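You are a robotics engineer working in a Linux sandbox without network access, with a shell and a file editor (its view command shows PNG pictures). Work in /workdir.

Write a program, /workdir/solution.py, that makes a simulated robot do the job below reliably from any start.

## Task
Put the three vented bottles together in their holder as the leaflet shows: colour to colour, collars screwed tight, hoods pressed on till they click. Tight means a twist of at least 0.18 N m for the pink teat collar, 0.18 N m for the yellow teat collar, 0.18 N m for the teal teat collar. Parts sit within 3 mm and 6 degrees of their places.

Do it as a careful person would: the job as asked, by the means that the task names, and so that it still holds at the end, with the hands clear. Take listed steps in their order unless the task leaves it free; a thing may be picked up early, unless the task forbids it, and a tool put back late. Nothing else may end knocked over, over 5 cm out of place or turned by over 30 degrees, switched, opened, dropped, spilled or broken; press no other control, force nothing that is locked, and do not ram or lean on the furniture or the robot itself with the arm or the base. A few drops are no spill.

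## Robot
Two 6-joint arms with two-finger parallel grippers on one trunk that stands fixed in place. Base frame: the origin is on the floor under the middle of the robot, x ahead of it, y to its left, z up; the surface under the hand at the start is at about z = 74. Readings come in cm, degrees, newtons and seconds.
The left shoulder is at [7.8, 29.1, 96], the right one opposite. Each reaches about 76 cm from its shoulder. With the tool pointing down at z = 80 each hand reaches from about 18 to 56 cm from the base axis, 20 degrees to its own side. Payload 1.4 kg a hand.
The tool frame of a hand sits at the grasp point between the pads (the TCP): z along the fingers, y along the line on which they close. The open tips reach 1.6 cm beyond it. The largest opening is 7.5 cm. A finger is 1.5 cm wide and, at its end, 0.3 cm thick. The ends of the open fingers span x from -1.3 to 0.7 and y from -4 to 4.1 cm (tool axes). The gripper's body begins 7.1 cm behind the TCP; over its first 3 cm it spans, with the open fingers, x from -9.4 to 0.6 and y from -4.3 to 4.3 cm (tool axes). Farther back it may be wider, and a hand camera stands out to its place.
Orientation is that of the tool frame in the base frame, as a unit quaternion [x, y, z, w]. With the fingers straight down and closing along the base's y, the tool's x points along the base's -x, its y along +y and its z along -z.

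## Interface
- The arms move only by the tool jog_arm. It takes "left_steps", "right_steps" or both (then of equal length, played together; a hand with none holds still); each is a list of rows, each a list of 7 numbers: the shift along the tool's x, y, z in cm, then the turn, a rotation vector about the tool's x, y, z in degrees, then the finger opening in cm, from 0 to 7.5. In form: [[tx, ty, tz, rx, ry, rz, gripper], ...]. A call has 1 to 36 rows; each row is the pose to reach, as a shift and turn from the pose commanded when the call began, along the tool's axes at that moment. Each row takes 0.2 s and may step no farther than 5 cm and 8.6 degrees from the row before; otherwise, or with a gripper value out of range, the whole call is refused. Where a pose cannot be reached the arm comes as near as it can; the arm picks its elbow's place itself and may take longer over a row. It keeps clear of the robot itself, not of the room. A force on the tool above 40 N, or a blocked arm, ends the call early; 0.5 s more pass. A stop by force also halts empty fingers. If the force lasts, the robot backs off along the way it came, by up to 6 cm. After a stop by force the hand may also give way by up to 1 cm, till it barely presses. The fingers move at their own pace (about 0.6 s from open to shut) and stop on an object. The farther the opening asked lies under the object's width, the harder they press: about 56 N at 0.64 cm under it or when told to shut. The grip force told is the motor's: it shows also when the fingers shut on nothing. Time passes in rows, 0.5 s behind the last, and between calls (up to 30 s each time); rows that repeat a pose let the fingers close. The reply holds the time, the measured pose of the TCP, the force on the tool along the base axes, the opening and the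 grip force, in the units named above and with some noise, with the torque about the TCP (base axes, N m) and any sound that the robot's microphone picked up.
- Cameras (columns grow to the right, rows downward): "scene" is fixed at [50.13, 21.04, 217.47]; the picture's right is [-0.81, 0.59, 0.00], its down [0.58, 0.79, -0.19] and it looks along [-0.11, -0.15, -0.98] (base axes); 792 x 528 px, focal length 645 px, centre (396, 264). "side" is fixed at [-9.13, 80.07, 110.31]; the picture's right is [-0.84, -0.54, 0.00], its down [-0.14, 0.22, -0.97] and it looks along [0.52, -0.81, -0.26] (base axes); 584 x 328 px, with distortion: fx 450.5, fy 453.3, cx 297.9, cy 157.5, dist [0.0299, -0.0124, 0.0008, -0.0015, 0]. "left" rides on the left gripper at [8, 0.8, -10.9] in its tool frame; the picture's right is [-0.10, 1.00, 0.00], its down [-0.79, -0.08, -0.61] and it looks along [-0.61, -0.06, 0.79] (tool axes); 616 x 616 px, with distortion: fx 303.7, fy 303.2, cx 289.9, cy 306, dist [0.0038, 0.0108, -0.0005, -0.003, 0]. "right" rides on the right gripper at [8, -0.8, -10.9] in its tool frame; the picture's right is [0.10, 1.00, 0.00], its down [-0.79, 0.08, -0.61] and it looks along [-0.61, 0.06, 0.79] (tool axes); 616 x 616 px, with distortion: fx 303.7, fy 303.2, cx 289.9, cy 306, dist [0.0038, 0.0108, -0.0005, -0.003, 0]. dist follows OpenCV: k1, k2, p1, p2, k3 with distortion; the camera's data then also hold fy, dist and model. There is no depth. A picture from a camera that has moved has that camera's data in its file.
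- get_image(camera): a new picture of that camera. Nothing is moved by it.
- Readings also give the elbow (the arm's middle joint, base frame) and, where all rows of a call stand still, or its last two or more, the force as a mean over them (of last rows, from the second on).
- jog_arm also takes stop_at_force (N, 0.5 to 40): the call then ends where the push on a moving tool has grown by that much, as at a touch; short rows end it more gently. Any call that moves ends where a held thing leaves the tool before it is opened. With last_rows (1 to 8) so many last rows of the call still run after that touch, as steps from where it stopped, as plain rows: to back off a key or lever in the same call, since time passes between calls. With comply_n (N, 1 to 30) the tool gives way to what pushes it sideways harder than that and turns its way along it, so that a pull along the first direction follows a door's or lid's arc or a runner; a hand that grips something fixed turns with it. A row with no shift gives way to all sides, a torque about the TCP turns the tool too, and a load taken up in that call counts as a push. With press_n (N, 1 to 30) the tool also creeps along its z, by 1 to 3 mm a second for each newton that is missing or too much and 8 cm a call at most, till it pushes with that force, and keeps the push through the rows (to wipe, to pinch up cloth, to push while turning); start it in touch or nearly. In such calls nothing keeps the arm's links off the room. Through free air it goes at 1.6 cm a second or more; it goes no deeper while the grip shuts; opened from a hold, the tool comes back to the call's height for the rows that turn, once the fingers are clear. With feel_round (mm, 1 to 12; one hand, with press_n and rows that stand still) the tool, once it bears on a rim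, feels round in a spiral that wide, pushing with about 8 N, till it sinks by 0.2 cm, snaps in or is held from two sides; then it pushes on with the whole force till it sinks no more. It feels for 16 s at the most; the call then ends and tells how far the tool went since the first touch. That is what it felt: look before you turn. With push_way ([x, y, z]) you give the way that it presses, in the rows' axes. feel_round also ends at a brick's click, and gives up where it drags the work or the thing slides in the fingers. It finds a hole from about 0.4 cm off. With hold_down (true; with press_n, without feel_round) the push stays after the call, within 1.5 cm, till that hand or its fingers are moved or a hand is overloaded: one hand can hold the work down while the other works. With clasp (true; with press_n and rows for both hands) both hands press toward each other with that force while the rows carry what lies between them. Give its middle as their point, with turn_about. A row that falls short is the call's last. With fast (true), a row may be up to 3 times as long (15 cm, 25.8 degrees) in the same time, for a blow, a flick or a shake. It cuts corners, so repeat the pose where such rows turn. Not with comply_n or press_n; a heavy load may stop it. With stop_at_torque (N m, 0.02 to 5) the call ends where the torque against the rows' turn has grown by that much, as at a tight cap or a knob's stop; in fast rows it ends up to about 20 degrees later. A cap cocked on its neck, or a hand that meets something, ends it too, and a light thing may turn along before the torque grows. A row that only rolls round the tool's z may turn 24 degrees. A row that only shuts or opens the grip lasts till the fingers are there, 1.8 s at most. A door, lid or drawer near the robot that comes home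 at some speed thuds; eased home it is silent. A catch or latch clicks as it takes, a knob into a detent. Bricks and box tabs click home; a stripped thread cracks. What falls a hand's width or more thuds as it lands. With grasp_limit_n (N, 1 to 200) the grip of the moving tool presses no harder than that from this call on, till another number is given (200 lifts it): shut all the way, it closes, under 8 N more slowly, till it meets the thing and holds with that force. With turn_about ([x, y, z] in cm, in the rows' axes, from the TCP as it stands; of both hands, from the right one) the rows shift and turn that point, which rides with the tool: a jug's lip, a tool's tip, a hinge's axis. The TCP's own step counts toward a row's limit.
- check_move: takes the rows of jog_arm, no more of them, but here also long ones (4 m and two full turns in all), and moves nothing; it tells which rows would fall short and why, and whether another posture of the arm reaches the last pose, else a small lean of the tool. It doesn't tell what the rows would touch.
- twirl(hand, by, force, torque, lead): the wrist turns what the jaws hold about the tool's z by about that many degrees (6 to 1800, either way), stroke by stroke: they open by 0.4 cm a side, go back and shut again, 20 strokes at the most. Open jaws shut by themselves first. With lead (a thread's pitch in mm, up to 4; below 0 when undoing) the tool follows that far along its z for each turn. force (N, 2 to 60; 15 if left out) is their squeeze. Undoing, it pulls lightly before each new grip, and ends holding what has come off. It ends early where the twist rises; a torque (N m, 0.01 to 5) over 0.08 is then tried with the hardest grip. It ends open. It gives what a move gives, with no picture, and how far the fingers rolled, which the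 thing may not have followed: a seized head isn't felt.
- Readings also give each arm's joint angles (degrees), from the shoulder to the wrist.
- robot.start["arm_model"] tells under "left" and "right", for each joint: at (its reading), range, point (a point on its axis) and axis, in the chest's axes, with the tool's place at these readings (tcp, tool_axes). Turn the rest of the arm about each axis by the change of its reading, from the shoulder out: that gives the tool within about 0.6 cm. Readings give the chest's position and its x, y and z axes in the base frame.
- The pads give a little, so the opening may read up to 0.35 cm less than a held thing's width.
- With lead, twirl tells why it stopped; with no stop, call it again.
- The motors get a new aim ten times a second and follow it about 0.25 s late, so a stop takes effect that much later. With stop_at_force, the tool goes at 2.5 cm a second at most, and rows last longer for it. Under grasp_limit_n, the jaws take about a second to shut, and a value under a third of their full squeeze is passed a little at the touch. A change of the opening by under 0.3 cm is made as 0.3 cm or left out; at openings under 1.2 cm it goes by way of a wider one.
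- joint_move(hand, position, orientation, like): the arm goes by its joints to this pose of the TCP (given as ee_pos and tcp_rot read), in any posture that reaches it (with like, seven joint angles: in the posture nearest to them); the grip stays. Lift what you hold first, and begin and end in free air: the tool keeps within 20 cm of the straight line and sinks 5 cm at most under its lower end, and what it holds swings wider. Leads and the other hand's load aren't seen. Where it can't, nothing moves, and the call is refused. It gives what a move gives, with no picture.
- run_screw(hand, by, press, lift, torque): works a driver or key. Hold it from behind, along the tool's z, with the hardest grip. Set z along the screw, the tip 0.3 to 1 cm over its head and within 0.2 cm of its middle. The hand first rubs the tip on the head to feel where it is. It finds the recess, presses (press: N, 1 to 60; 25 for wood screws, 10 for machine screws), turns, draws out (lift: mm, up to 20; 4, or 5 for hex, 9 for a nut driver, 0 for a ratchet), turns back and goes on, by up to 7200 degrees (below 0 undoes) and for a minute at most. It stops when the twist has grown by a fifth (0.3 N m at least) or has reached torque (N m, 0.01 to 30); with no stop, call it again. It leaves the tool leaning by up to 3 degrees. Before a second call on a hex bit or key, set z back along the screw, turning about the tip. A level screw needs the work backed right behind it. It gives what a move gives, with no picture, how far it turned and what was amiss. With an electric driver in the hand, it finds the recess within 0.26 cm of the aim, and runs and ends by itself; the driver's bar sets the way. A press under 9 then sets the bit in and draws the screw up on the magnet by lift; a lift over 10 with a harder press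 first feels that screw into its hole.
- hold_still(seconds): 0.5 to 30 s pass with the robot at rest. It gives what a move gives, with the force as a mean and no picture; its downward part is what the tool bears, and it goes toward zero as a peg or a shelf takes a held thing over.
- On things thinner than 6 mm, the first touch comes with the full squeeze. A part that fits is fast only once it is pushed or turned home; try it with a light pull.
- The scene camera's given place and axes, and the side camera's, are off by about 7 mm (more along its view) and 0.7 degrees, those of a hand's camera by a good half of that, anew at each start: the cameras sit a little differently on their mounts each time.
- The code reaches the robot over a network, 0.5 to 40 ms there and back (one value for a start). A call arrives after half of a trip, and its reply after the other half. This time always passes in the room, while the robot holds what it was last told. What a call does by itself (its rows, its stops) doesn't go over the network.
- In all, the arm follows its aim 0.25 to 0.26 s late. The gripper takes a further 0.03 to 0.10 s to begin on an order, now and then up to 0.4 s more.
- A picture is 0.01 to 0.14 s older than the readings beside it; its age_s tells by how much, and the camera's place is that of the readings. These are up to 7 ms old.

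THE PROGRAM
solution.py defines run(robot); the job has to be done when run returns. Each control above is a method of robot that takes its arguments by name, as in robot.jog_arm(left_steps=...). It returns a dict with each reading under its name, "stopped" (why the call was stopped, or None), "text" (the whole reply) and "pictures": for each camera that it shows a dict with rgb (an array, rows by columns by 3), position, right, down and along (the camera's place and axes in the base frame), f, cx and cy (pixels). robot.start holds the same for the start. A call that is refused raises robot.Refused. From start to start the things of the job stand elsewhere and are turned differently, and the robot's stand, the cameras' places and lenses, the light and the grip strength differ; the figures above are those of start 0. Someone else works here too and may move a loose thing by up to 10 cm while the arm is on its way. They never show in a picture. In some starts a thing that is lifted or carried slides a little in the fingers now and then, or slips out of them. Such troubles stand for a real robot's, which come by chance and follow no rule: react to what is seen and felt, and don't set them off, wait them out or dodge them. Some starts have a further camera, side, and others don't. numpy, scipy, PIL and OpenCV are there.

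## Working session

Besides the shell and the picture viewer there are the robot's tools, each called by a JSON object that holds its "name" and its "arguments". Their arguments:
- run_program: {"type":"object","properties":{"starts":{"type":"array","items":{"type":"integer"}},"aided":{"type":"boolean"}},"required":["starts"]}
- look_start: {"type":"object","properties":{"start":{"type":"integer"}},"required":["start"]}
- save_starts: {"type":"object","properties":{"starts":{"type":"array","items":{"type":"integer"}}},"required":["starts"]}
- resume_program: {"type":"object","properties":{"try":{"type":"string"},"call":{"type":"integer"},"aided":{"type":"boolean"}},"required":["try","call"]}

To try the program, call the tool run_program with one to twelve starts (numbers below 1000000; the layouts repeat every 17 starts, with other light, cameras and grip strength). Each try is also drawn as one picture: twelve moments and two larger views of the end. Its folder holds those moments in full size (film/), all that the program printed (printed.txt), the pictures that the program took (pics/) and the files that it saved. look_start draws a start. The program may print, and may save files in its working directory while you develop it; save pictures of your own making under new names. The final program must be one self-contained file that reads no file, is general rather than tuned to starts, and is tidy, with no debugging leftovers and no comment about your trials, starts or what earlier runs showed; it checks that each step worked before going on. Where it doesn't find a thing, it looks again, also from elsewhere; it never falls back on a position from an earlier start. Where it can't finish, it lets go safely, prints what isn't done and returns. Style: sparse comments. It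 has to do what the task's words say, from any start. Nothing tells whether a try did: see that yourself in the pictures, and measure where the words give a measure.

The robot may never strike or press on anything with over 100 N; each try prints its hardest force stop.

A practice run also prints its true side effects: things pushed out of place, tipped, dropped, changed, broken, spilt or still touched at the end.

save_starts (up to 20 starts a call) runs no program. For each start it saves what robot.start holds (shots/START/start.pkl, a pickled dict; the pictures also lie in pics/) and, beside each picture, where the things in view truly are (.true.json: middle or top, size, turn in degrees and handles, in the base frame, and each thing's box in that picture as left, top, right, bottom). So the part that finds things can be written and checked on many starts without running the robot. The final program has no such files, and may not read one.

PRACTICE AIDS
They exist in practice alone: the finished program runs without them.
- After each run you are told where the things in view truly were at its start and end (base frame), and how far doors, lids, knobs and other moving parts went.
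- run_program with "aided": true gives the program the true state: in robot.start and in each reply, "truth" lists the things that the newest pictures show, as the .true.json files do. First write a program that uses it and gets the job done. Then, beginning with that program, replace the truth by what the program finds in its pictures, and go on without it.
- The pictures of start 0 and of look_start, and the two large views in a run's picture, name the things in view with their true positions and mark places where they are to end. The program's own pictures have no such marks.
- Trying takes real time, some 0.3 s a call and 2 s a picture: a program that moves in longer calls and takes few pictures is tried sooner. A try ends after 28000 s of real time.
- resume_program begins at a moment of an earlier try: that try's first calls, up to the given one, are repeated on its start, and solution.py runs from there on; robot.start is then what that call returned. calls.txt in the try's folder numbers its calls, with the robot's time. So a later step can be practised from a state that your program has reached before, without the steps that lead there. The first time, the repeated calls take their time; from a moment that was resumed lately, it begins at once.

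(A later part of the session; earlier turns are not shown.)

```bash
cd /workdir/dev; cat p8_job.py
```

```text
# ---------------------------------------------------------------- the job

THREAD_TURN, THREAD_PITCH = 660, 0.4
TIGHT = 0.38
ATTEMPTS = 5


class Job(Scene):
    def plan(self, part):
        """The arm, the tool axes and the sideways offset with which a part can be picked up and set in its place."""
        kind = part.kind
        pinch, seat = part.point(kind.pinch), np.r_[self.hole(part.colour), kind.seat + kind.pinch]
        own = self.stack(part.colour) + [part]
        together = own if kind is BOTTLE or self.over_place(part) else [part]
        for arm in sorted(self.arms, key=lambda arm: arm.distance(pinch)):
            options = []
            for lean in range(15, 50, 5):
                placing = self.stance(arm, lambda h: pinching(seat, attitude(h, lean)), kind.rim + 2.8 - kind.seat,
                                      kind.opening, own, self.holder[2])[0]
                for offset in (0, 0.5, 1.0) if kind.pinch < 2 and pinch[0] < 27 else (0,):
                    cost, heading = self.stance(arm, lambda h: pinching(pinch, attitude(h, lean), offset),
                                                self.headroom(part), min(kind.opening + offset, OPEN), together)
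                    if cost + placing < np.inf:
                        options.append((cost + placing + ((lean - 25) / 12) ** 2 + 2 * offset, heading, lean, offset))
            if options:
                _, heading, lean, offset = min(options)
                note('   plan', part, arm.name, np.array(min(options)), arm.azimuth(pinch), arm.distance(pinch))  #D
                return arm, attitude(heading, lean), offset
        raise Trouble(f"no hand can take the {part} to its place")

    @staticmethod
    def headroom(part):
        return 9.8 if part.kind is VENT else part.height - part.kind.pinch + 2.2

    def over_place(self, part):
        return part.foot is not None and np.linalg.norm(part.foot[:2] - self.hole(part.colour)) < 3

    def lowest(self, part):
        """The height below which a part is hidden by what it stands in."""
        if part.kind is VENT:
            return VENT.rim if self.over_place(part) else STAND_TOP
        return HOLDER_TOP + 0.3 if self.over_place(part) else 0

    def pick(self, part):
        kind = part.kind
        for attempt in range(5):
            if part.foot is None:
                self.search(part, part.last)
            arm, axes, offset = self.plan(part)
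            arm.width, part.last = min(kind.opening + offset, OPEN), part.foot
            self.travel(arm, *pinching(part.point(self.shape(part).height + 2.2), axes, offset))
            view = self.look(arm)
            if self.notice(view):
                continue
            seen, view = self.shape(part), self.clear_view(view, part)
            for spread, doubt in (([1, 1, 0.08, 1, 1], 0.8), ([1, 1, 0.6, 0.5, 0.5], 0.3)):
                seen, quality = fit_part(view, seen, spread, doubt, lowest=self.lowest(part))
            note('   pick', part, seen.foot - part.foot, quality, off(seen))  #D
            part.foot = seen.foot if quality > 0.5 else None
            if quality > 0.5 and np.linalg.norm(seen.foot - part.last) < (0.4 if seen.foot[0] < 32 else 1):
                break
            if quality <= 0.5 and attempt:
                arm.barred.append(pinching(seen.point(kind.pinch), axes))
        else:
            raise Trouble(f"the {part} does not stay where it is seen")
        if not self.over_place(part):
            part.home = np.r_[part.foot[:2], kind.rest]
        position = pinching(part.point(kind.pinch), axes, offset)[0]
        (self.settle if kind is VENT else self.creep)(arm, position + (part.height - kind.pinch + 1.2) * UP, axes)
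        for higher in (0, 0.25, 0.5):
            self.creep(arm, position + higher * UP, axes)
            self.grip(arm, 0, kind.squeeze)
            note('   grip', arm.tool()[0] - position, arm.opening)  #D
            if kind is not VENT or arm.opening < kind.width + 0.45:
                break
            self.grip(arm, arm.opening + 0.7)  # the fingertips have caught the flange
        if abs(arm.opening - kind.width) > 0.45:
            self.let_go(arm, part)
            raise Trouble(f"the {part} was not gripped")
        position, axes = arm.tool()
        arm.take(part, part.foot - axes[:, 1] * ((part.point(kind.pinch) - position) @ axes[:, 1]), part.axis)
        self.rise(arm, 9.8 if kind is VENT else 4)
        return arm

    def let_go(self, arm, part):
        """Opens the hand and draws it up clear of a part."""
        arm.held = None
        self.grip(arm, min(max(part.kind.opening, arm.opening + 1.5), OPEN))
        top = max(other.point(other.height)[2] for other in self.stack(part.colour) + [part]
                  if np.linalg.norm(other.foot[:2] - part.foot[:2]) < 2)
        self.rise(arm, max(top + 3 - arm.tool()[0][2], 3))

    def approach(self, arm, spot, low, high):
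        """The heading in which the held part can be lowered on a spot between these heights, or None."""
        part = arm.held
        return self.stance(arm, lambda h: arm.carrying(np.r_[spot, low], h), high - low, part.kind.opening,
                           self.stack(part.colour), self.holder[2])[1]

    def put(self, arm):
        """Sets the held part in its place; where it hangs up, tries again a little to the side."""
        part = arm.held
        seat, high = self.seat(part.colour), part.kind.rim + 2.5
        heading = self.approach(arm, seat, part.kind.seat, high)
        if heading is None:
            raise Trouble(f"the {part} cannot be brought to its place as it is held")
        self.travel(arm, *arm.carrying(np.r_[seat, high], heading))
        for nudge in ([0, 0], [0, 0], [-0.15, 0], [0.15, 0], [0, 0.15], [0, -0.15], [-0.3, 0], [0.3, 0]):
            self.line_up(arm, heading, rot([0, 0, heading])[:2, :2] @ nudge)
            if self.lower(arm):
                self.let_go(arm, part)
                return self.check(arm, part)
        raise Trouble(f"the {part} does not go down into its place")

    def line_up(self, arm, heading, nudge):
        """Brings the held part upright just over its seat, watched by both hands."""
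        part, kind = arm.held, arm.held.kind
        for attempt in range(7):
            front = self.look(arm)
            seat = self.see_seat(front, part.colour) + nudge
            self.see_held(arm, front)
            miss, tilt = np.linalg.norm(part.foot[:2] - seat), tilt_of(part.axis)
            note('   over', part, part.foot[:2] - seat, part.foot[2] - kind.poise, tilt, off(part, seat))  #D
            if attempt and miss < kind.play + 0.025 * attempt and tilt < 2 + 0.3 * attempt and part.foot[2] < kind.poise + 0.5:
                return
            height = kind.poise if miss < 0.7 and tilt < 5 else kind.rim + 1.5
            if part.foot[2] < kind.rim < height:
                self.rise(arm, height - part.foot[2])
            self.settle(arm, *arm.carrying(np.r_[seat, height], heading))
        raise Trouble(f"the {part} cannot be lined up")

    def lower(self, arm):
        """Lowers the held part straight down, and tells whether it went all the way."""
        part, kind, (position, axes) = arm.held, arm.held.kind, arm.tool(arm.goal)
        position = position - (position + axes @ arm.hold[0])[2] * UP
        stages = [(kind.rim - 1.0, 0)] if kind.poise > kind.rim else []
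        for height, push in stages + [(kind.seat + 0.25, 0) if kind is VENT else (kind.seat, 2)]:
            self.creep(arm, position + height * UP, axes, 0.7, push)
            note('   down', part.foot[:2] - self.seat(part.colour), part.foot[2] - height, arm.force)  #D
            if kind is COLLAR and part.foot[2] > height + 0.38:
                self.see_held(arm, self.look(arm))  # a collar that has met its thread would lift the bottle
            if part.foot[2] > height + (0.38 if kind is COLLAR else 0.55):
                self.creep(arm, position + (kind.poise + 0.3) * UP, axes)
                return False
        self.play(arm, [arm.goal])
        return True

    def free_spots(self, arm):
        """Places with room for the held part: where it was picked up, then those in easy reach of the hand."""
        part = arm.held
        grid = np.array(list(itertools.product(range(28, 57, 4), range(-44, 45, 4), [TABLE])), float)
        stand = [np.linalg.norm(grid[:, :2] - slot, axis=1) - 5.3 for slot in self.stand]
        gaps = np.min([self.gaps(grid + 2 * UP, self.carried(arm))] + stand, 0)
        spots = sorted(grid[gaps > 5], key=lambda spot: np.linalg.norm(spot[:2] - [40, arm.side * 18]))
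        return [part.home] + spots if self.gaps(part.home + 2 * UP, self.carried(arm)) > part.radius else spots

    def put_back(self, arm):
        """Stands the held part on a free spot."""
        part = arm.held
        for foot in self.free_spots(arm):
            high = foot[2] + self.headroom(part) + 1
            heading = self.approach(arm, foot[:2], foot[2], high)
            if heading is not None:
                self.travel(arm, *arm.carrying(np.r_[foot[:2], high], heading))
                self.creep(arm, *arm.carrying(foot + 0.2 * UP, heading))
                return self.let_go(arm, part)
        raise Trouble(f"there is no room to put the {part} down")

    def check(self, arm, part):
        """Looks whether a part sits in its place, and notes it as placed or loose."""
        views, part.placed = [self.look(arm)], False
        expected = self.shape(part).at(np.r_[self.see_seat(views[0], part.colour), part.kind.seat])
        if not self.other(arm).parked:
            views.append(self.side_view(arm, part))
        for view in views:
            seen, quality = fit_part(self.clear_view(view, expected), expected, [0.2, 0.2, 0.4, 3, 3], 0.6,
                                     lowest=self.lowest(expected))
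            shift = seen.point(part.kind.pinch) - expected.point(part.kind.pinch)
            note('   check', part, shift, tilt_of(seen.axis), quality, off(part.at(seen.foot, seen.axis)))  #D
            part.foot, part.axis = seen.foot, seen.axis
            if quality < 0.45 or np.linalg.norm(shift[:2]) > 0.5 or abs(shift[2]) > 0.5 or tilt_of(seen.axis) > 7:
                raise Trouble(f"the {part} does not sit in its place")
        part.placed = True
        self.set_holder(self.holder)

    def revisit(self, part):
        """Looks again at a part that may be in its place after all."""
        arm, axes, _ = self.plan(part)
        arm.width = OPEN
        self.travel(arm, *pinching(part.point(self.shape(part).height + 3), axes))
        self.check(arm, part)

    def install(self, part):
        if self.holding(part) or not (self.over_place(part) and self.attempt(self.revisit, part)):
            self.put(self.holding(part) or self.pick(part))

    def turning(self, arm, point, lean, first, last, step=6):
        """Joint angles that turn the pinch about a vertical through a point, between two headings."""
        path = [None]
        for heading in np.linspace(first, last, int(abs(last - first) / step) + 2):
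            path.append(arm.solve(*pinching(point, attitude(heading, lean)), path[-1], margin=1))
            if path[-1] is None:
                raise Trouble(f"the {arm.name} hand cannot turn there")
        return path[1:]

    def screw(self, collar):
        """Runs a collar down its thread in the holder, then tightens it with the other hand on the bottle."""
        bottle = self.parts["bottle", collar.colour]
        point = np.r_[self.hole(collar.colour), COLLAR.seat + 0.55]
        arm = min(self.arms, key=lambda arm: arm.distance(point))
        azimuth = arm.azimuth(point)
        for lean, span in ((20, 70), (25, 70), (25, 55), (30, 55), (30, 40), (35, 40), (35, 25)):
            poses = [pinching(point, attitude(azimuth + offset, lean)) for offset in np.linspace(-span, span, 9)]
            ends = [arm.solve(*poses[k]) for k in (0, -1)] + [arm.solve(poses[-1][0] + 7.5 * UP, poses[-1][1])]
            if (all(joints is not None for joints in ends) and min(ends[0][2], ends[1][2]) > 45
                    and self.room(arm, poses, 6.5, self.stack(collar.colour)).min() > 0.55):
                break
        first, last = azimuth + span, azimuth - span
        note('   screw', arm.name, lean, span, arm.distance(point))  #D
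        arm.width = 6.5
        self.travel(arm, *pinching(point + 6.8 * UP, attitude(first, lean)))
        point[:2] = self.see_seat(self.look(arm), collar.colour)
        self.settle(arm, *pinching(point + 6 * UP, attitude(first, lean)), 0.15)
        self.creep(arm, *pinching(point - collar.sunk * UP, attitude(first, lean)))
        while True:
            self.grip(arm, 0)
            if abs(arm.opening - COLLAR.width) > 0.35:
                self.let_go(arm, collar)
                raise Trouble(f"the {collar} was not gripped for turning")
            stroke = np.clip(THREAD_TURN - collar.turned, 30, 2 * span)
            path = self.turning(arm, point - collar.sunk * UP, lean, first, first - stroke)
            self.play(arm, path[:1] * 3 + path + path[-1:] * 4, [4, 8] + [11] * (len(path) + 2) + [6, 0, 0])
            collar.turned += stroke
            collar.sunk = min(collar.turned / 360 * THREAD_PITCH, 0.6)
            note('   stroke', collar.turned, arm.tool()[0] + arm.tool()[1][:, 2] - point, arm.torque)  #D
            if collar.turned >= THREAD_TURN:
                break
            self.grip(arm, 6.5)
            path = self.turning(arm, point - collar.sunk * UP, lean, last, first, 7.5)
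            self.play(arm, path + path[-1:])
        arm.take(bottle, bottle.foot, UP)
        bottle.placed = False
        mark('run down ' + collar.colour)  #D
        self.tighten(arm, collar)

    def tighten(self, arm, collar):
        """Lifts the bottle by its collar, twists the two against each other and sets the bottle back."""
        bottle, helper = arm.held, self.other(arm)
        self.rise(arm, 5, 1.0)
        foot = [31, arm.side * 8, 91.5] + (arm.tool()[0] - arm.read[0]) * [1, 1, 0]
        self.travel(arm, *arm.carrying(foot, arm.azimuth(foot) + 20))
        axes = attitude(helper.azimuth(foot), 80)
        helper.width = OPEN
        self.cross(helper, *pinching(bottle.point(2.2) - 7 * axes[:, 2], axes))
        view, whole = self.look(helper), self.whole(bottle.colour)
        arm.screen(view)
        seen, quality = max((fit_part(view, whole.at(whole.foot - drop * UP, whole.axis), [1, 1, 1, 3, 3], 1.2)
                             for drop in (0, 1.2)), key=lambda fit: fit[1])
        note('   meet', seen.foot - bottle.foot, seen.axis, quality, off(bottle.at(seen.foot, seen.axis)))  #D
        if quality < 0.3:
            raise Trouble(f"the {helper.name} hand does not see the {bottle}")
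        try:
            self.creep(helper, *pinching(seen.point(2.2) - 4 * axes[:, 2], axes))
            self.creep(helper, *pinching(seen.point(2.2), axes))
            self.grip(helper, 0, 35)
            note('   helper', helper.opening, helper.force, arm.force)  #D
            mark('both ' + collar.colour)  #D
            if abs(helper.opening - BOTTLE.width) < 0.45:
                collar.fast = self.twist(arm, collar)
        finally:
            self.grip(helper, OPEN)
            self.attempt(self.anchor, helper)
            self.creep(helper, *pinching(seen.point(2.2) - 7 * axes[:, 2], axes), 2)
        self.put(arm)
        if not collar.fast:
            raise Trouble(f"the {collar} has not come tight")

    def twist(self, arm, collar):
        """Turns the held collar by small steps until both wrists feel that it is tight."""
        def moment(hand):
            return hand.torque[2] - np.cross(hand.tool()[1][:, 2], hand.force)[2] / 100

        def turn(angle):
            self.play(arm, [arm.solve(*pinching(point, rot([0, 0, -angle]) @ axes), arm.goal, margin=0.5)] * 3)

        helper, (position, axes) = self.other(arm), arm.tool(arm.goal)
        point, angle, idle, tight = position + axes[:, 2], 0.0, moment(helper), False
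        while not tight and angle < 70:
            angle += 2.5 if moment(arm) < TIGHT / 2 else 1.0
            turn(angle)
            tight = moment(arm) > TIGHT and idle - moment(helper) > 0.27 or moment(arm) > 0.65
            note('   twist', angle, moment(arm), idle - moment(helper), arm.force, helper.force, wrap(heading_of(arm.tool()[1]) - heading_of(axes)))  #D
        note(turns(collar))  #D
        turn(angle - 4)
        return tight

    def press(self, hood):
        """Pushes on the top of a hood with the shut fingers until it clicks."""
        top = hood.point(hood.height)
        arm = min(self.arms, key=lambda arm: arm.distance(top))

        def touching(point, axes):
            return point - axes @ [0.5, 0, 1.55], axes

        options = []
        for lean in range(10, 36, 5):
            cost, heading = self.stance(arm, lambda h: touching(top, attitude(h, lean)), 3.5, 0, self.stack(hood.colour),
                                        self.holder[2])
            options.append((cost + ((lean - 10) / 10) ** 2, lean, heading))
        cost, lean, heading = min(options)
        if heading is None:
            raise Trouble(f"no hand can press on the {hood}")
        axes, arm.width = attitude(heading, lean), OPEN
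        self.travel(arm, *touching(top + 3 * UP, axes))
        top[:2] = self.see_seat(self.look(arm), hood.colour)
        self.grip(arm, 0, 20)
        self.settle(arm, *touching(top + 1.2 * UP, axes), 0.12)
        self.creep(arm, *touching(top, axes), 0.5)
        self.heard, force = "", 4
        while force < 28 and not hood.fast:
            force += 2.5
            self.play(arm, [arm.goal] * 4, force)
            hood.fast = "snap" in self.heard or "click" in self.heard
            note('   press', lean, force, arm.force, arm.tool()[0] - touching(top, axes)[0], hood.fast)  #D
        self.play(arm, [arm.goal] * 4, np.linspace(force, 0, 4))
        self.rise(arm, 3)
        self.grip(arm, OPEN)
        self.check(arm, hood)
        if not hood.fast:
            raise Trouble(f"the {hood} has not clicked")

    def feel(self, arm):
        """Tells from the fingers' opening how far the held part has slipped, and releases it if it has come down."""
        part = arm.held
        self.grip(arm, 0, part.kind.squeeze)
        if arm.slipped():
            position, axes = arm.tool()
            caught = max(height for radius, height, _ in self.shape(part).profile if 2 * radius > max(arm.opening, 0.1))
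            arm.take(part, part.point((position + axes[:, 2] - part.foot) @ part.axis - caught), part.axis)
            below = (np.r_[self.hole(part.colour), part.kind.seat] if self.over_place(part)
                     else np.r_[part.foot[:2], part.kind.rest])
            note('   feel', part, arm.opening, part.foot, below)  #D
            if arm.opening < 0.5 or part.foot[2] < below[2] + 1:
                arm.held, part.last, part.axis = None, below, UP
                part.foot = below if part.foot[2] < below[2] + 3 or self.over_place(part) else None
                self.grip(arm, part.kind.opening)

    def recover(self):
        """Gets both hands out of the way after a step went wrong, and looks where the holder is."""
        for arm in self.arms:
            if arm.held:
                self.feel(arm)
            elif not arm.parked:
                self.grip(arm, min(arm.opening + 2.2, OPEN))
            if not arm.parked:
                arm.barred.append(arm.tool())
                self.attempt(self.anchor, arm)
                if self.room(arm, [arm.tool()], arm.opening, laden=True)[0] < 2:
                    self.rise(arm, max(arm.held.kind.rim + 2 - arm.held.foot[2], 1) if arm.held else 3)
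        self.park_both()
        holder = find_holder(self.overview()) if self.overhead else None
        change = np.zeros(3) if holder is None else np.abs(wrap(holder - self.holder))
        if (change > [1.2, 1.2, 5]).any() and change[2] < 90:
            self.set_holder(holder)

    def steps(self):
        """The leaflet's steps in their order, each as what to do and to which part."""
        steps = []
        for name in KINDS:
            side = np.sign(sum(part.foot[1] for part in self.known() if part.name == name))
            for colour in sorted(COLOURS, key=lambda colour: self.hole(colour)[1] * side):
                steps.append((self.install, self.parts[name, colour]))
                if name in ("collar", "hood"):
                    steps.append((self.screw if name == "collar" else self.press, self.parts[name, colour]))
        return steps

    def undone(self):
        return [(step, part) for step, part in self.steps() if not (part.placed if step == self.install else part.fast)]

    def work(self):
        steps, failures, abandoned = self.steps(), {}, set()
        while True:
            undone = self.undone()
            step, part = next((item for item in steps if item in undone and item[1].colour not in abandoned), (None, None))
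            if not all([self.empty(arm) for arm in self.arms if arm.held is not part]) or step is None:
                return
            mark(f'{step.__name__} {part.name} {part.colour}')  #D
            if not self.attempt(step, part):
                inspect(part)  #D
                failures[step, part] = failures.get((step, part), 0) + 1
                if failures[step, part] == ATTEMPTS:
                    abandoned.add(part.colour)
                steps.sort(key=lambda item: (list(KINDS).index(item[1].name), item[1] is part and not self.holding(part)))
                self.attempt(self.recover)
                if self.holding(part) and failures[step, part] % 2 == 0:
                    self.empty(self.holding(part))

    def empty(self, arm):
        """Tries to put down what a hand holds, and tells whether the hand is free."""
        for _ in range(3):
            if arm.held and not self.attempt(self.put_back, arm):
                self.attempt(self.recover)
        return not arm.held

    def attempt(self, step, *arguments):
        try:
            step(*arguments)
        except (Trouble, self.robot.Refused) as trouble:
            print(f"A step went wrong: {trouble}.")
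            note('TROUBLE', trouble)  #D
            return False
        return True

    def perform(self):
        if self.attempt(self.prepare):
            self.attempt(self.explore)
            self.work()
        self.attempt(self.park_both)
        missing = [f"the {part} is not " + ("fastened" if part.placed else "in its place") for part in self.parts.values()
                   if not part.placed or part.kind in (COLLAR, HOOD) and not part.fast]
        print("Not done: " + "; ".join(missing) + "." if missing else "All three bottles are put together.")


def run(robot):
    Job(robot).perform()
```

```bash
cd /workdir/dev; cat p7_scene.py
```

```text
class Scene(Rig):
    """Knows where things are, and finds free ways between them."""

    def __init__(self, robot):
        super().__init__(robot)
        self.parts = {(name, colour): Part(name, colour) for name in KINDS for colour in COLOURS}
        self.stand = []
        self.overhead = False

    def call(self, tool, **arguments):
        reply = super().call(tool, **arguments)
        self.align()
        return reply

    def other(self, arm):
        return self.right if arm is self.left else self.left

    def holding(self, part):
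        return next((arm for arm in self.arms if arm.held is part), None)

    def hole(self, colour):
        return on_holder(self.holder, [HOLE_AT[colour], 0, 0])[:2]

    def stack(self, colour):
        return [part for part in self.parts.values() if part.colour == colour and part.placed]

    def whole(self, colour):
        """A bottle with all that has been put on it."""
        whole = self.parts["bottle", colour]
        for part in self.stack(colour):
            whole = whole if part.kind is BOTTLE else whole.topped(part)
        return whole

    def shape(self, part):
        return self.whole(part.colour) if part.kind is BOTTLE else part

    def known(self):
        return [part for part in self.parts.values() if part.foot is not None]

    def loose(self):
        return [part for part in self.parts.values() if not part.placed and not self.holding(part)]

    def align(self):
        """What sits on a bottle goes with it."""
        for part in self.parts.values():
            bottle = self.parts["bottle", part.colour]
            if part.placed and part is not bottle:
                part.foot, part.axis = None if bottle.foot is None else bottle.point(part.level), bottle.axis

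    # -------- free ways

    def gaps(self, points, ignore):
        """How far these points are from the trunk, the holder and the parts."""
        gaps = [box_gap(points, [0, 0, 60], [15, 50, 29.5])]
        gaps += [cylinder_gap(points, arm.points[0] - 10 * UP, UP, 6, 20) for arm in self.arms]
        if self.holder is not None:
            gaps.append(box_gap((points - on_holder(self.holder, [0, 0, -2])) @ rot([0, 0, self.holder[2]]), 0, [12, 4, 2]))
        gaps += [cylinder_gap(points, part.foot, part.axis, part.radius, part.height)
                 for part in self.known() if part not in ignore]
        return np.min(gaps, 0)

    def floor_gaps(self, points):
        """How far these points are from the table and the drying stand."""
        stand = [cylinder_gap(points, np.r_[slot, TABLE], UP, 5.3, STAND_TOP - TABLE) for slot in self.stand]
        return np.min([points[..., 2] - TABLE] + stand, 0)

    def carried(self, arm):
        return [arm.held] + (self.stack(arm.held.colour) if arm.held and arm.held.kind is BOTTLE else [])

    def room(self, arm, poses, width, ignore=(), laden=False):
        """The smallest gap round the hand in each of these poses; fingertips may go closer to the table."""
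        balls = hand_balls(arm, width, laden)
        points = np.array([at + balls[:, :3] @ axes.T for at, axes in poses])
        gaps = np.minimum(self.gaps(points, [*ignore, *self.carried(arm)]), self.floor_gaps(points) + 2 * (balls[:, 3] < 0.8))
        return (gaps - balls[:, 3]).min(1)

    def stance(self, arm, pose_at, lift, width, ignore, shun=None):
        """The cost and heading of the best way to bring the hand to pose_at(heading) from this far above.

        Headings near the shunned bearing cost more. The cost is infinite if there is no way.
        """
        offsets = np.arange(-100, 101, 10)
        headings = arm.azimuth(pose_at(0)[0]) + offsets
        poses = [pose_at(heading) for heading in headings]
        room = self.room(arm, poses, width, ignore)
        costs = (offsets / 50) ** 2 + 3 * np.maximum(2.2 - room, 0) ** 2 + [arm.penalty(*pose) for pose in poses]
        if shun is not None:
            costs += 1.5 * np.exp(-(np.sin(np.radians(headings - shun)) / 0.45) ** 2)
        best = np.inf, None
        for k in np.argsort(costs):
            low = arm.solve(*poses[k]) if room[k] > 0.4 and costs[k] < best[0] else None
            high = None if low is None else arm.solve(poses[k][0] + lift * UP, poses[k][1], low)
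            gap = 0 if high is None else trunk_gap(arm, low)
            if gap > 0.4:
                best = min(best, (costs[k] + (max(56 - high[2], 0) / 11) ** 2 + 8 * max(1.3 - gap, 0) ** 2, headings[k]))
        return best

    def travel(self, arm, position, axes):
        """Goes to a pose, rising on the way as far as needed to pass over everything."""
        if not self.other(arm).parked and not self.other(arm).held:
            self.park(self.other(arm))
        self.cross(arm, np.asarray(position, float), axes)

    def cross(self, arm, position, axes):
        self.follow(arm, self.way(arm, position, axes)[1])

    def way(self, arm, position, axes):
        """The least cramped path to a pose, and how cramped it is."""
        def above(at, facing, height):
            inward = np.r_[unit((arm.points[0] - at)[:2]), 0]
            vias = (np.r_[at[:2], height] + pull * inward for pull in range(0, 16, 2))
            return next(((via, facing) for via in vias if arm.solve(via, facing, margin=1) is not None), (at, facing))

        self.anchor(arm)
        other, ends, options = self.other(arm), (arm.tool(arm.goal), (position, axes)), []
        low, high = sorted(at[2] for at, _ in ends)
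        for height in [*np.arange(high, 112, 2), max(low, 93)]:
            path = [arm.goal]
            for at, facing in (above(*ends[0], height), above(*ends[1], height), ends[1]):
                if np.abs(at - arm.tool(path[-1])[0]).max() + np.abs(facing - arm.tool(path[-1])[1]).max() > 0.02:
                    path += path[1:][-1:] + self.route(arm, path[-1], at, facing)
            poses = [arm.tool(joints) for joints in path]
            room = np.minimum(self.room(arm, poses, max(arm.width, arm.opening), laden=True),
                              [arms_gap(arm, joints, other, other.joints) - 2.2 for joints in path])
            points = np.array([at for at, _ in poses])
            need = np.min([room[k] - 0.1 + 0.3 * np.linalg.norm(points - points[k], axis=1) for k in (0, -1)], 0)
            options.append((np.maximum(np.minimum(need, 1.8) - room, 0).sum(), path))
            if options[-1][0] == 0 and self.passable(arm, path):
                note('      way', arm.name, position, round(height), [round(o[0], 1) for o in options])  #D
                return options[-1]
        note('      way', arm.name, position, 'cramped', [round(o[0], 1) for o in options])  #D
        options.sort(key=lambda option: option[0])
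        return next((option for option in options if option[0] > 0 and self.passable(arm, option[1])), (np.inf, options[0][1]))

    def park(self, arm):
        self.cross(arm, *arm.parking)
        arm.parked = True

    def park_both(self):
        """Parks the hands, first the one that has the freer way."""
        for arm in sorted((arm for arm in self.arms if not arm.parked), key=lambda arm: self.way(arm, *arm.parking)[0]):
            self.park(arm)

    # -------- finding things

    def set_holder(self, holder):
        for colour in COLOURS:
            bottle = self.parts["bottle", colour]
            if bottle.placed:
                bottle.foot, bottle.axis = np.r_[on_holder(holder, [HOLE_AT[colour], 0, 0])[:2], BOTTLE.seat], UP
        self.holder = holder
        self.align()

    def scout(self, arm):
        """Looks for the holder with a hand's camera."""
        self.move(arm, *self.viewpoint(arm, np.array([42, 0, HOLDER_TOP]), 101, 0, 12, 22))
        view = self.look(arm)
        self.park(arm)
        holder = guess_holder(view)
        return holder if any(camera_from_holder(view.vivid(gain), holder, 2) for gain in GAINS) else None

    def prepare(self):
        """Finds the holder, from above or else with a hand, and calibrates both arms on it."""
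        self.park_both()
        for scout in (None, None, *self.arms):
            self.holder, self.overhead = self.scout(scout) if scout else find_holder(self.overview()), not scout
            good = self.holder is not None
            for arm in self.arms if good else ():
                good = self.calibrate(arm) and good
                self.park(arm)
            if good:
                return
        raise Trouble("the holder is not seen clearly")

    def explore(self):
        for side, names in ((-1, ("collar", "hood")), (1, ("bottle", "vent"))):
            self.survey([part for part in self.parts.values() if part.name in names], self.spots(side))

    def clear_view(self, view, subject):
        """The picture with the parts in front of this one masked out."""
        def distance(part):
            return np.linalg.norm(part.point(part.height / 2) - view.position)

        own = self.stack(subject.colour) if subject.kind is BOTTLE else []
        return behind(view, [part for part in self.known() if distance(part) < distance(subject) and part not in own
                             and (part.name, part.colour) != (subject.name, subject.colour)])

    def sightings(self, view):
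        """What each coloured patch of a picture is most likely to be, among the parts that are still loose."""
        loose = self.loose()
        view = behind(view, [part for part in self.known() if part not in loose])
        view.hide([view.project(on_holder(self.holder, list(itertools.product((-12.3, 12.3), (-4.3, 4.3), (0, -3.7)))))], 0)
        found = []
        for paint in {part.paint for part in loose}:
            kinds = {part.name: part for part in loose if part.paint == paint}.values()
            for blob in blobs(view, paint):
                seen, quality = max((explain(view, part, blob) for part in kinds), key=lambda match: match[1])
                if quality > 0.35 and unit(view.position - seen.foot)[2] > 0.5:
                    found.append((seen, quality, quality / np.linalg.norm(view.position - seen.foot) ** 2))
        return found

    def lookout(self, spot, used):
        """A hand and a pose from which a spot on the table is seen slantwise, unlike the poses already used."""
        target, options = np.r_[spot, TABLE + 5], []
        for arm, x, y, offset in itertools.product(self.arms, range(27, 52, 6), range(-4, 53, 7), range(-90, 91, 30)):
            position = np.array([x, arm.side * y, 101.0])
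            if np.linalg.norm(position[:2] - spot) < 24:
                axes = attitude(arm.azimuth(position) + offset, 15)
                ray = unit(target - position - axes @ arm.mount[0])
                aside = tilt_of(rot([0, 15, 0]) @ axes.T @ ray)
                cost = (aside / 15) ** 2 + ((tilt_of(-ray) - 36) / 9) ** 2 + (offset / 90) ** 2 + (arm.distance(target) / 40) ** 2
                cost += sum(4 * np.exp(-(np.linalg.norm(ray - earlier) / 0.4) ** 2)
                            for place, earlier in used if np.linalg.norm(place - spot) < 8)
                options.append((cost + arm.penalty(position, axes), arm, position, axes, ray))
        for _, arm, position, axes, ray in sorted(options, key=lambda option: option[0]):
            if arm.solve(position, axes, margin=5) is not None and self.room(arm, [(position, axes)], OPEN)[0] > 2:
                used.append((spot, ray))
                return arm, position, axes
        return None

    def survey(self, wanted, spots):
        """Looks at these spots in turn, and closer at what shows up, until the wanted parts have been seen twice."""
        found, used, spots = self.sightings(self.overview()), [], [np.array(spot, float) for spot in spots]
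        while spots and len(used) < 24:
            missing = [(part.name, part.paint) for part in wanted if part.foot is None]
            hints = [seen.foot[:2] for seen, *_ in found if (seen.name, seen.paint) in missing and len(used) > 1
                     and all(np.linalg.norm(seen.foot - part.foot) > 2 for part in self.known())
                     and sum(np.linalg.norm(seen.foot[:2] - place) < 3 for place, _ in used) < 2]
            lookout = hints and self.lookout(hints[0], used) or self.lookout(spots.pop(0), used)
            if lookout:
                self.travel(*lookout)
                found += self.sightings(self.look(lookout[0]))
                self.assign(found)
                if all(part.foot is not None for part in wanted):
                    return True
        return False

    def assign(self, found):
        """Gives each loose part the place at which most sightings of its like agree."""
        taken = []
        for part in self.loose():
            alike = [match for match in found if (match[0].name, match[0].paint) == (part.name, part.paint)
                     and all(np.linalg.norm(match[0].foot - foot) > 3 for foot in taken)]
            groups = [[match for match in alike if np.linalg.norm(match[0].foot - seen.foot) < 2] for seen, *_ in alike]
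            best = max(groups, key=lambda group: sum(match[1] for match in group), default=[])
            if sum(match[1] for match in best) > 1.05:
                part.foot = np.average([match[0].foot for match in best], 0, [match[2] for match in best])
                part.foot[2], part.axis = part.kind.rest, UP
                taken.append(part.foot)
                if part.kind is VENT and all(np.linalg.norm(part.foot[:2] - slot) > 1.5 for slot in self.stand):
                    self.stand.append(part.foot[:2])
            elif part.kind is VENT and any(part.foot is not None and np.linalg.norm(part.foot - foot) < 3 for foot in taken):
                part.foot = None
            note('      at', part, part.foot, [round(m[1], 2) for m in best], off(part))  #D

    @staticmethod
    def spots(side):
        return [(x, side * y) for x, y in ((32, 28), (50, 28), (32, 28), (50, 28), (36, 10), (44, 42), (54, 10), (28, 40))]

    def search(self, part, near=None):
        """Looks for a part round the place where it was, then all over the table."""
        part.foot = None
        side = 1 if near is None or near[1] > 0 else -1
        spots = ([] if near is None else [near[:2]] * 3) + self.spots(side) + self.spots(-side)
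        if not self.survey([part], spots):
            raise Trouble(f"the {part} is nowhere to be seen")

    def notice(self, view):
        """Takes note of loose parts that a picture shows to have been moved, and tells whether there are any."""
        moved = False
        for seen, quality, _ in self.sightings(view):
            part = self.parts[seen.name, seen.colour]
            if (quality > 0.7 and part.kind is not VENT and part.foot is not None and np.linalg.norm(seen.foot - part.foot) < 14
                    and all(np.linalg.norm(seen.foot - other.foot) > 2 for other in self.known())):
                note('      moved', part, seen.foot - part.foot, quality, off(seen))  #D
                part.foot, part.axis, moved = seen.foot, seen.axis, True
        return moved

    def see_holder(self, view):
        """Measures the holder anew in a hand's picture, if that shows enough of it."""
        holder, quality = fit_holder(behind(view, self.known()), self.holder, (14, 9, 5, 3, 2), 0.2)
        note('      holder', holder - self.holder, quality)  #D
        if quality > 0.5:
            self.set_holder(holder)
        return quality > 0.5

    def fit_stack(self, view, colour, spread, doubt):
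        """How far the top of a placed bottle is seen from where it is thought to be, or None if it is not there."""
        whole = self.whole(colour)
        top = whole.point(whole.height - 1.5)
        seen, quality = fit_part(self.clear_view(view, whole), whole, spread, doubt, lowest=HOLDER_TOP + 0.3, pivot=top,
                                 coloured=False)
        note('      stack', colour, seen.point(whole.height - 1.5) - top, seen.axis, quality, off(self.parts['bottle', colour].at(seen.foot, seen.axis)))  #D
        return seen.point(whole.height - 1.5) - top if quality > 0.45 else None

    def see_seat(self, view, colour):
        """The middle of the place where the next part of this colour goes, as this picture shows it."""
        found, bottle = self.see_holder(view), self.parts["bottle", colour]
        if bottle.placed:
            shift = self.fit_stack(view, colour, [0.3, 0.3, 0.1, 0.5, 0.5], 0.5)
            found = shift is not None
            if found:
                bottle.foot = bottle.foot + shift * [1, 1, 0]
                self.align()
        if not found:
            raise Trouble(f"the {colour} place is not where it was")
        return self.seat(colour)

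    def seat(self, colour):
        bottle = self.parts["bottle", colour]
        return bottle.foot[:2] if bottle.placed else self.hole(colour)

    def watch(self, arm, part):
        """Brings the free hand to where its camera sees a held part and its seat from the side."""
        helper, (position, axes), options = self.other(arm), arm.tool(), []
        target, helper.width = np.r_[self.seat(part.colour), part.kind.rim + 1], OPEN
        postures = [arm.joints] + self.route(arm, arm.joints, position - (part.foot[2] - part.kind.seat) * UP, axes)
        for offset, rise, slant in itertools.product(range(-70, 71, 10), (0, 3, 6, 10), (44, 52, 60)):
            pose = self.viewpoint(helper, target, max(target[2] + 11, 94) + rise, offset, slant - 15, 15)
            along = np.cos(np.radians(heading_of(pose[1]) - heading_of(axes)))
            cost = (along / 0.4) ** 2 + (offset / 50) ** 2 + ((60 - slant) / 12) ** 2 + (rise / 6) ** 2
            options.append((cost + helper.penalty(*pose), pose))
        for cost, pose in sorted(options, key=lambda option: option[0]):
            joints = helper.solve(*pose, margin=5)
            if (joints is not None and self.room(helper, [pose], OPEN)[0] > 3
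                    and all(arms_gap(helper, joints, arm, posture) > 4 for posture in postures)):
                cramp, path = self.way(helper, *pose)
                note('   watch', helper.name, pose[0], heading_of(pose[1]), tilt_of(-pose[1][:, 2]), 'vs', heading_of(axes), cost, cramp)  #D
                if cramp < 0.5:
                    return self.follow(helper, path)
        raise Trouble(f"the {helper.name} hand cannot get a side view")

    def side_view(self, arm, part):
        """A picture from the free hand, its camera's place corrected by the seat that a part is meant for."""
        helper = self.other(arm)
        if helper.parked:
            self.watch(arm, part)
        view = self.look(helper)
        arm.screen(view)
        holder, quality = fit_holder(behind(view, self.known()), self.holder, (12, 8, 5, 3, 2), 0.2)
        shift = None
        if quality > 0.5:
            shift = on_holder(holder, [HOLE_AT[part.colour], 0, 0]) - np.r_[self.hole(part.colour), HOLDER_TOP]
        note('      side holder', shift, quality)  #D
        if self.parts["bottle", part.colour].placed:
            view.position = view.position - (0 if shift is None else shift)
            shift = self.fit_stack(view, part.colour, [0.4, 0.4, 0.3, 0.3, 0.3], 0.8)
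        if shift is None:
            raise Trouble(f"the {helper.name} hand does not see the {part.colour} place")
        view.position = view.position - shift
        return view

    def see_held(self, arm, front):
        """Measures from the side how the held part sits between the fingers; a swing must show from the front too."""
        part, (position, axes) = arm.held, arm.tool()
        shape, pivot, across = self.shape(part), position + axes[:, 2], axes[:, 1]
        side, front = (self.clear_view(view, part) for view in (self.side_view(arm, part), front))
        frame, fits = np.stack([unit(np.cross(across, part.axis)), across, part.axis], 1), []
        for swing, drop in itertools.product((0, 10, -10, 20, -20, 30, -30), (0, 0.9, 1.8, -0.9)):
            turn = rot(swing * across)
            guess = shape.at(pivot + turn @ (part.foot - pivot) - drop * UP, turn @ part.axis)
            seen, quality = fit_part(side, guess, [0.5, 0.01, 0.6, 0.05, 6 if shape.height > 6 else 0.1], 0.7, frame,
                                     pivot=pivot)
            second = fit_part(front, seen, [0.3, 0.1, 0.2, 0.05, 0.05], 0.4, frame, pivot=pivot)[1]
            fits.append((quality + second - 0.25 * (swing != 0) - 0.1 * (drop != 0), quality, seen))
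            if len(fits) > 1 and max(fit[0] for fit in fits) > 1.35 - 0.03 * len(fits):
                break
        _, quality, seen = max(fits, key=lambda fit: fit[0])
        note('      held', part, (seen.point(part.kind.pinch) - part.point(part.kind.pinch)) @ frame, (seen.axis @ frame)[:2] * 57, [round(float(f[0]), 2) for f in fits], off(part.at(seen.foot, seen.axis)))  #D
        if quality < 0.35:
            raise Trouble(f"the {part} is not seen in the hand")
        arm.take(part, seen.foot, seen.axis)
```

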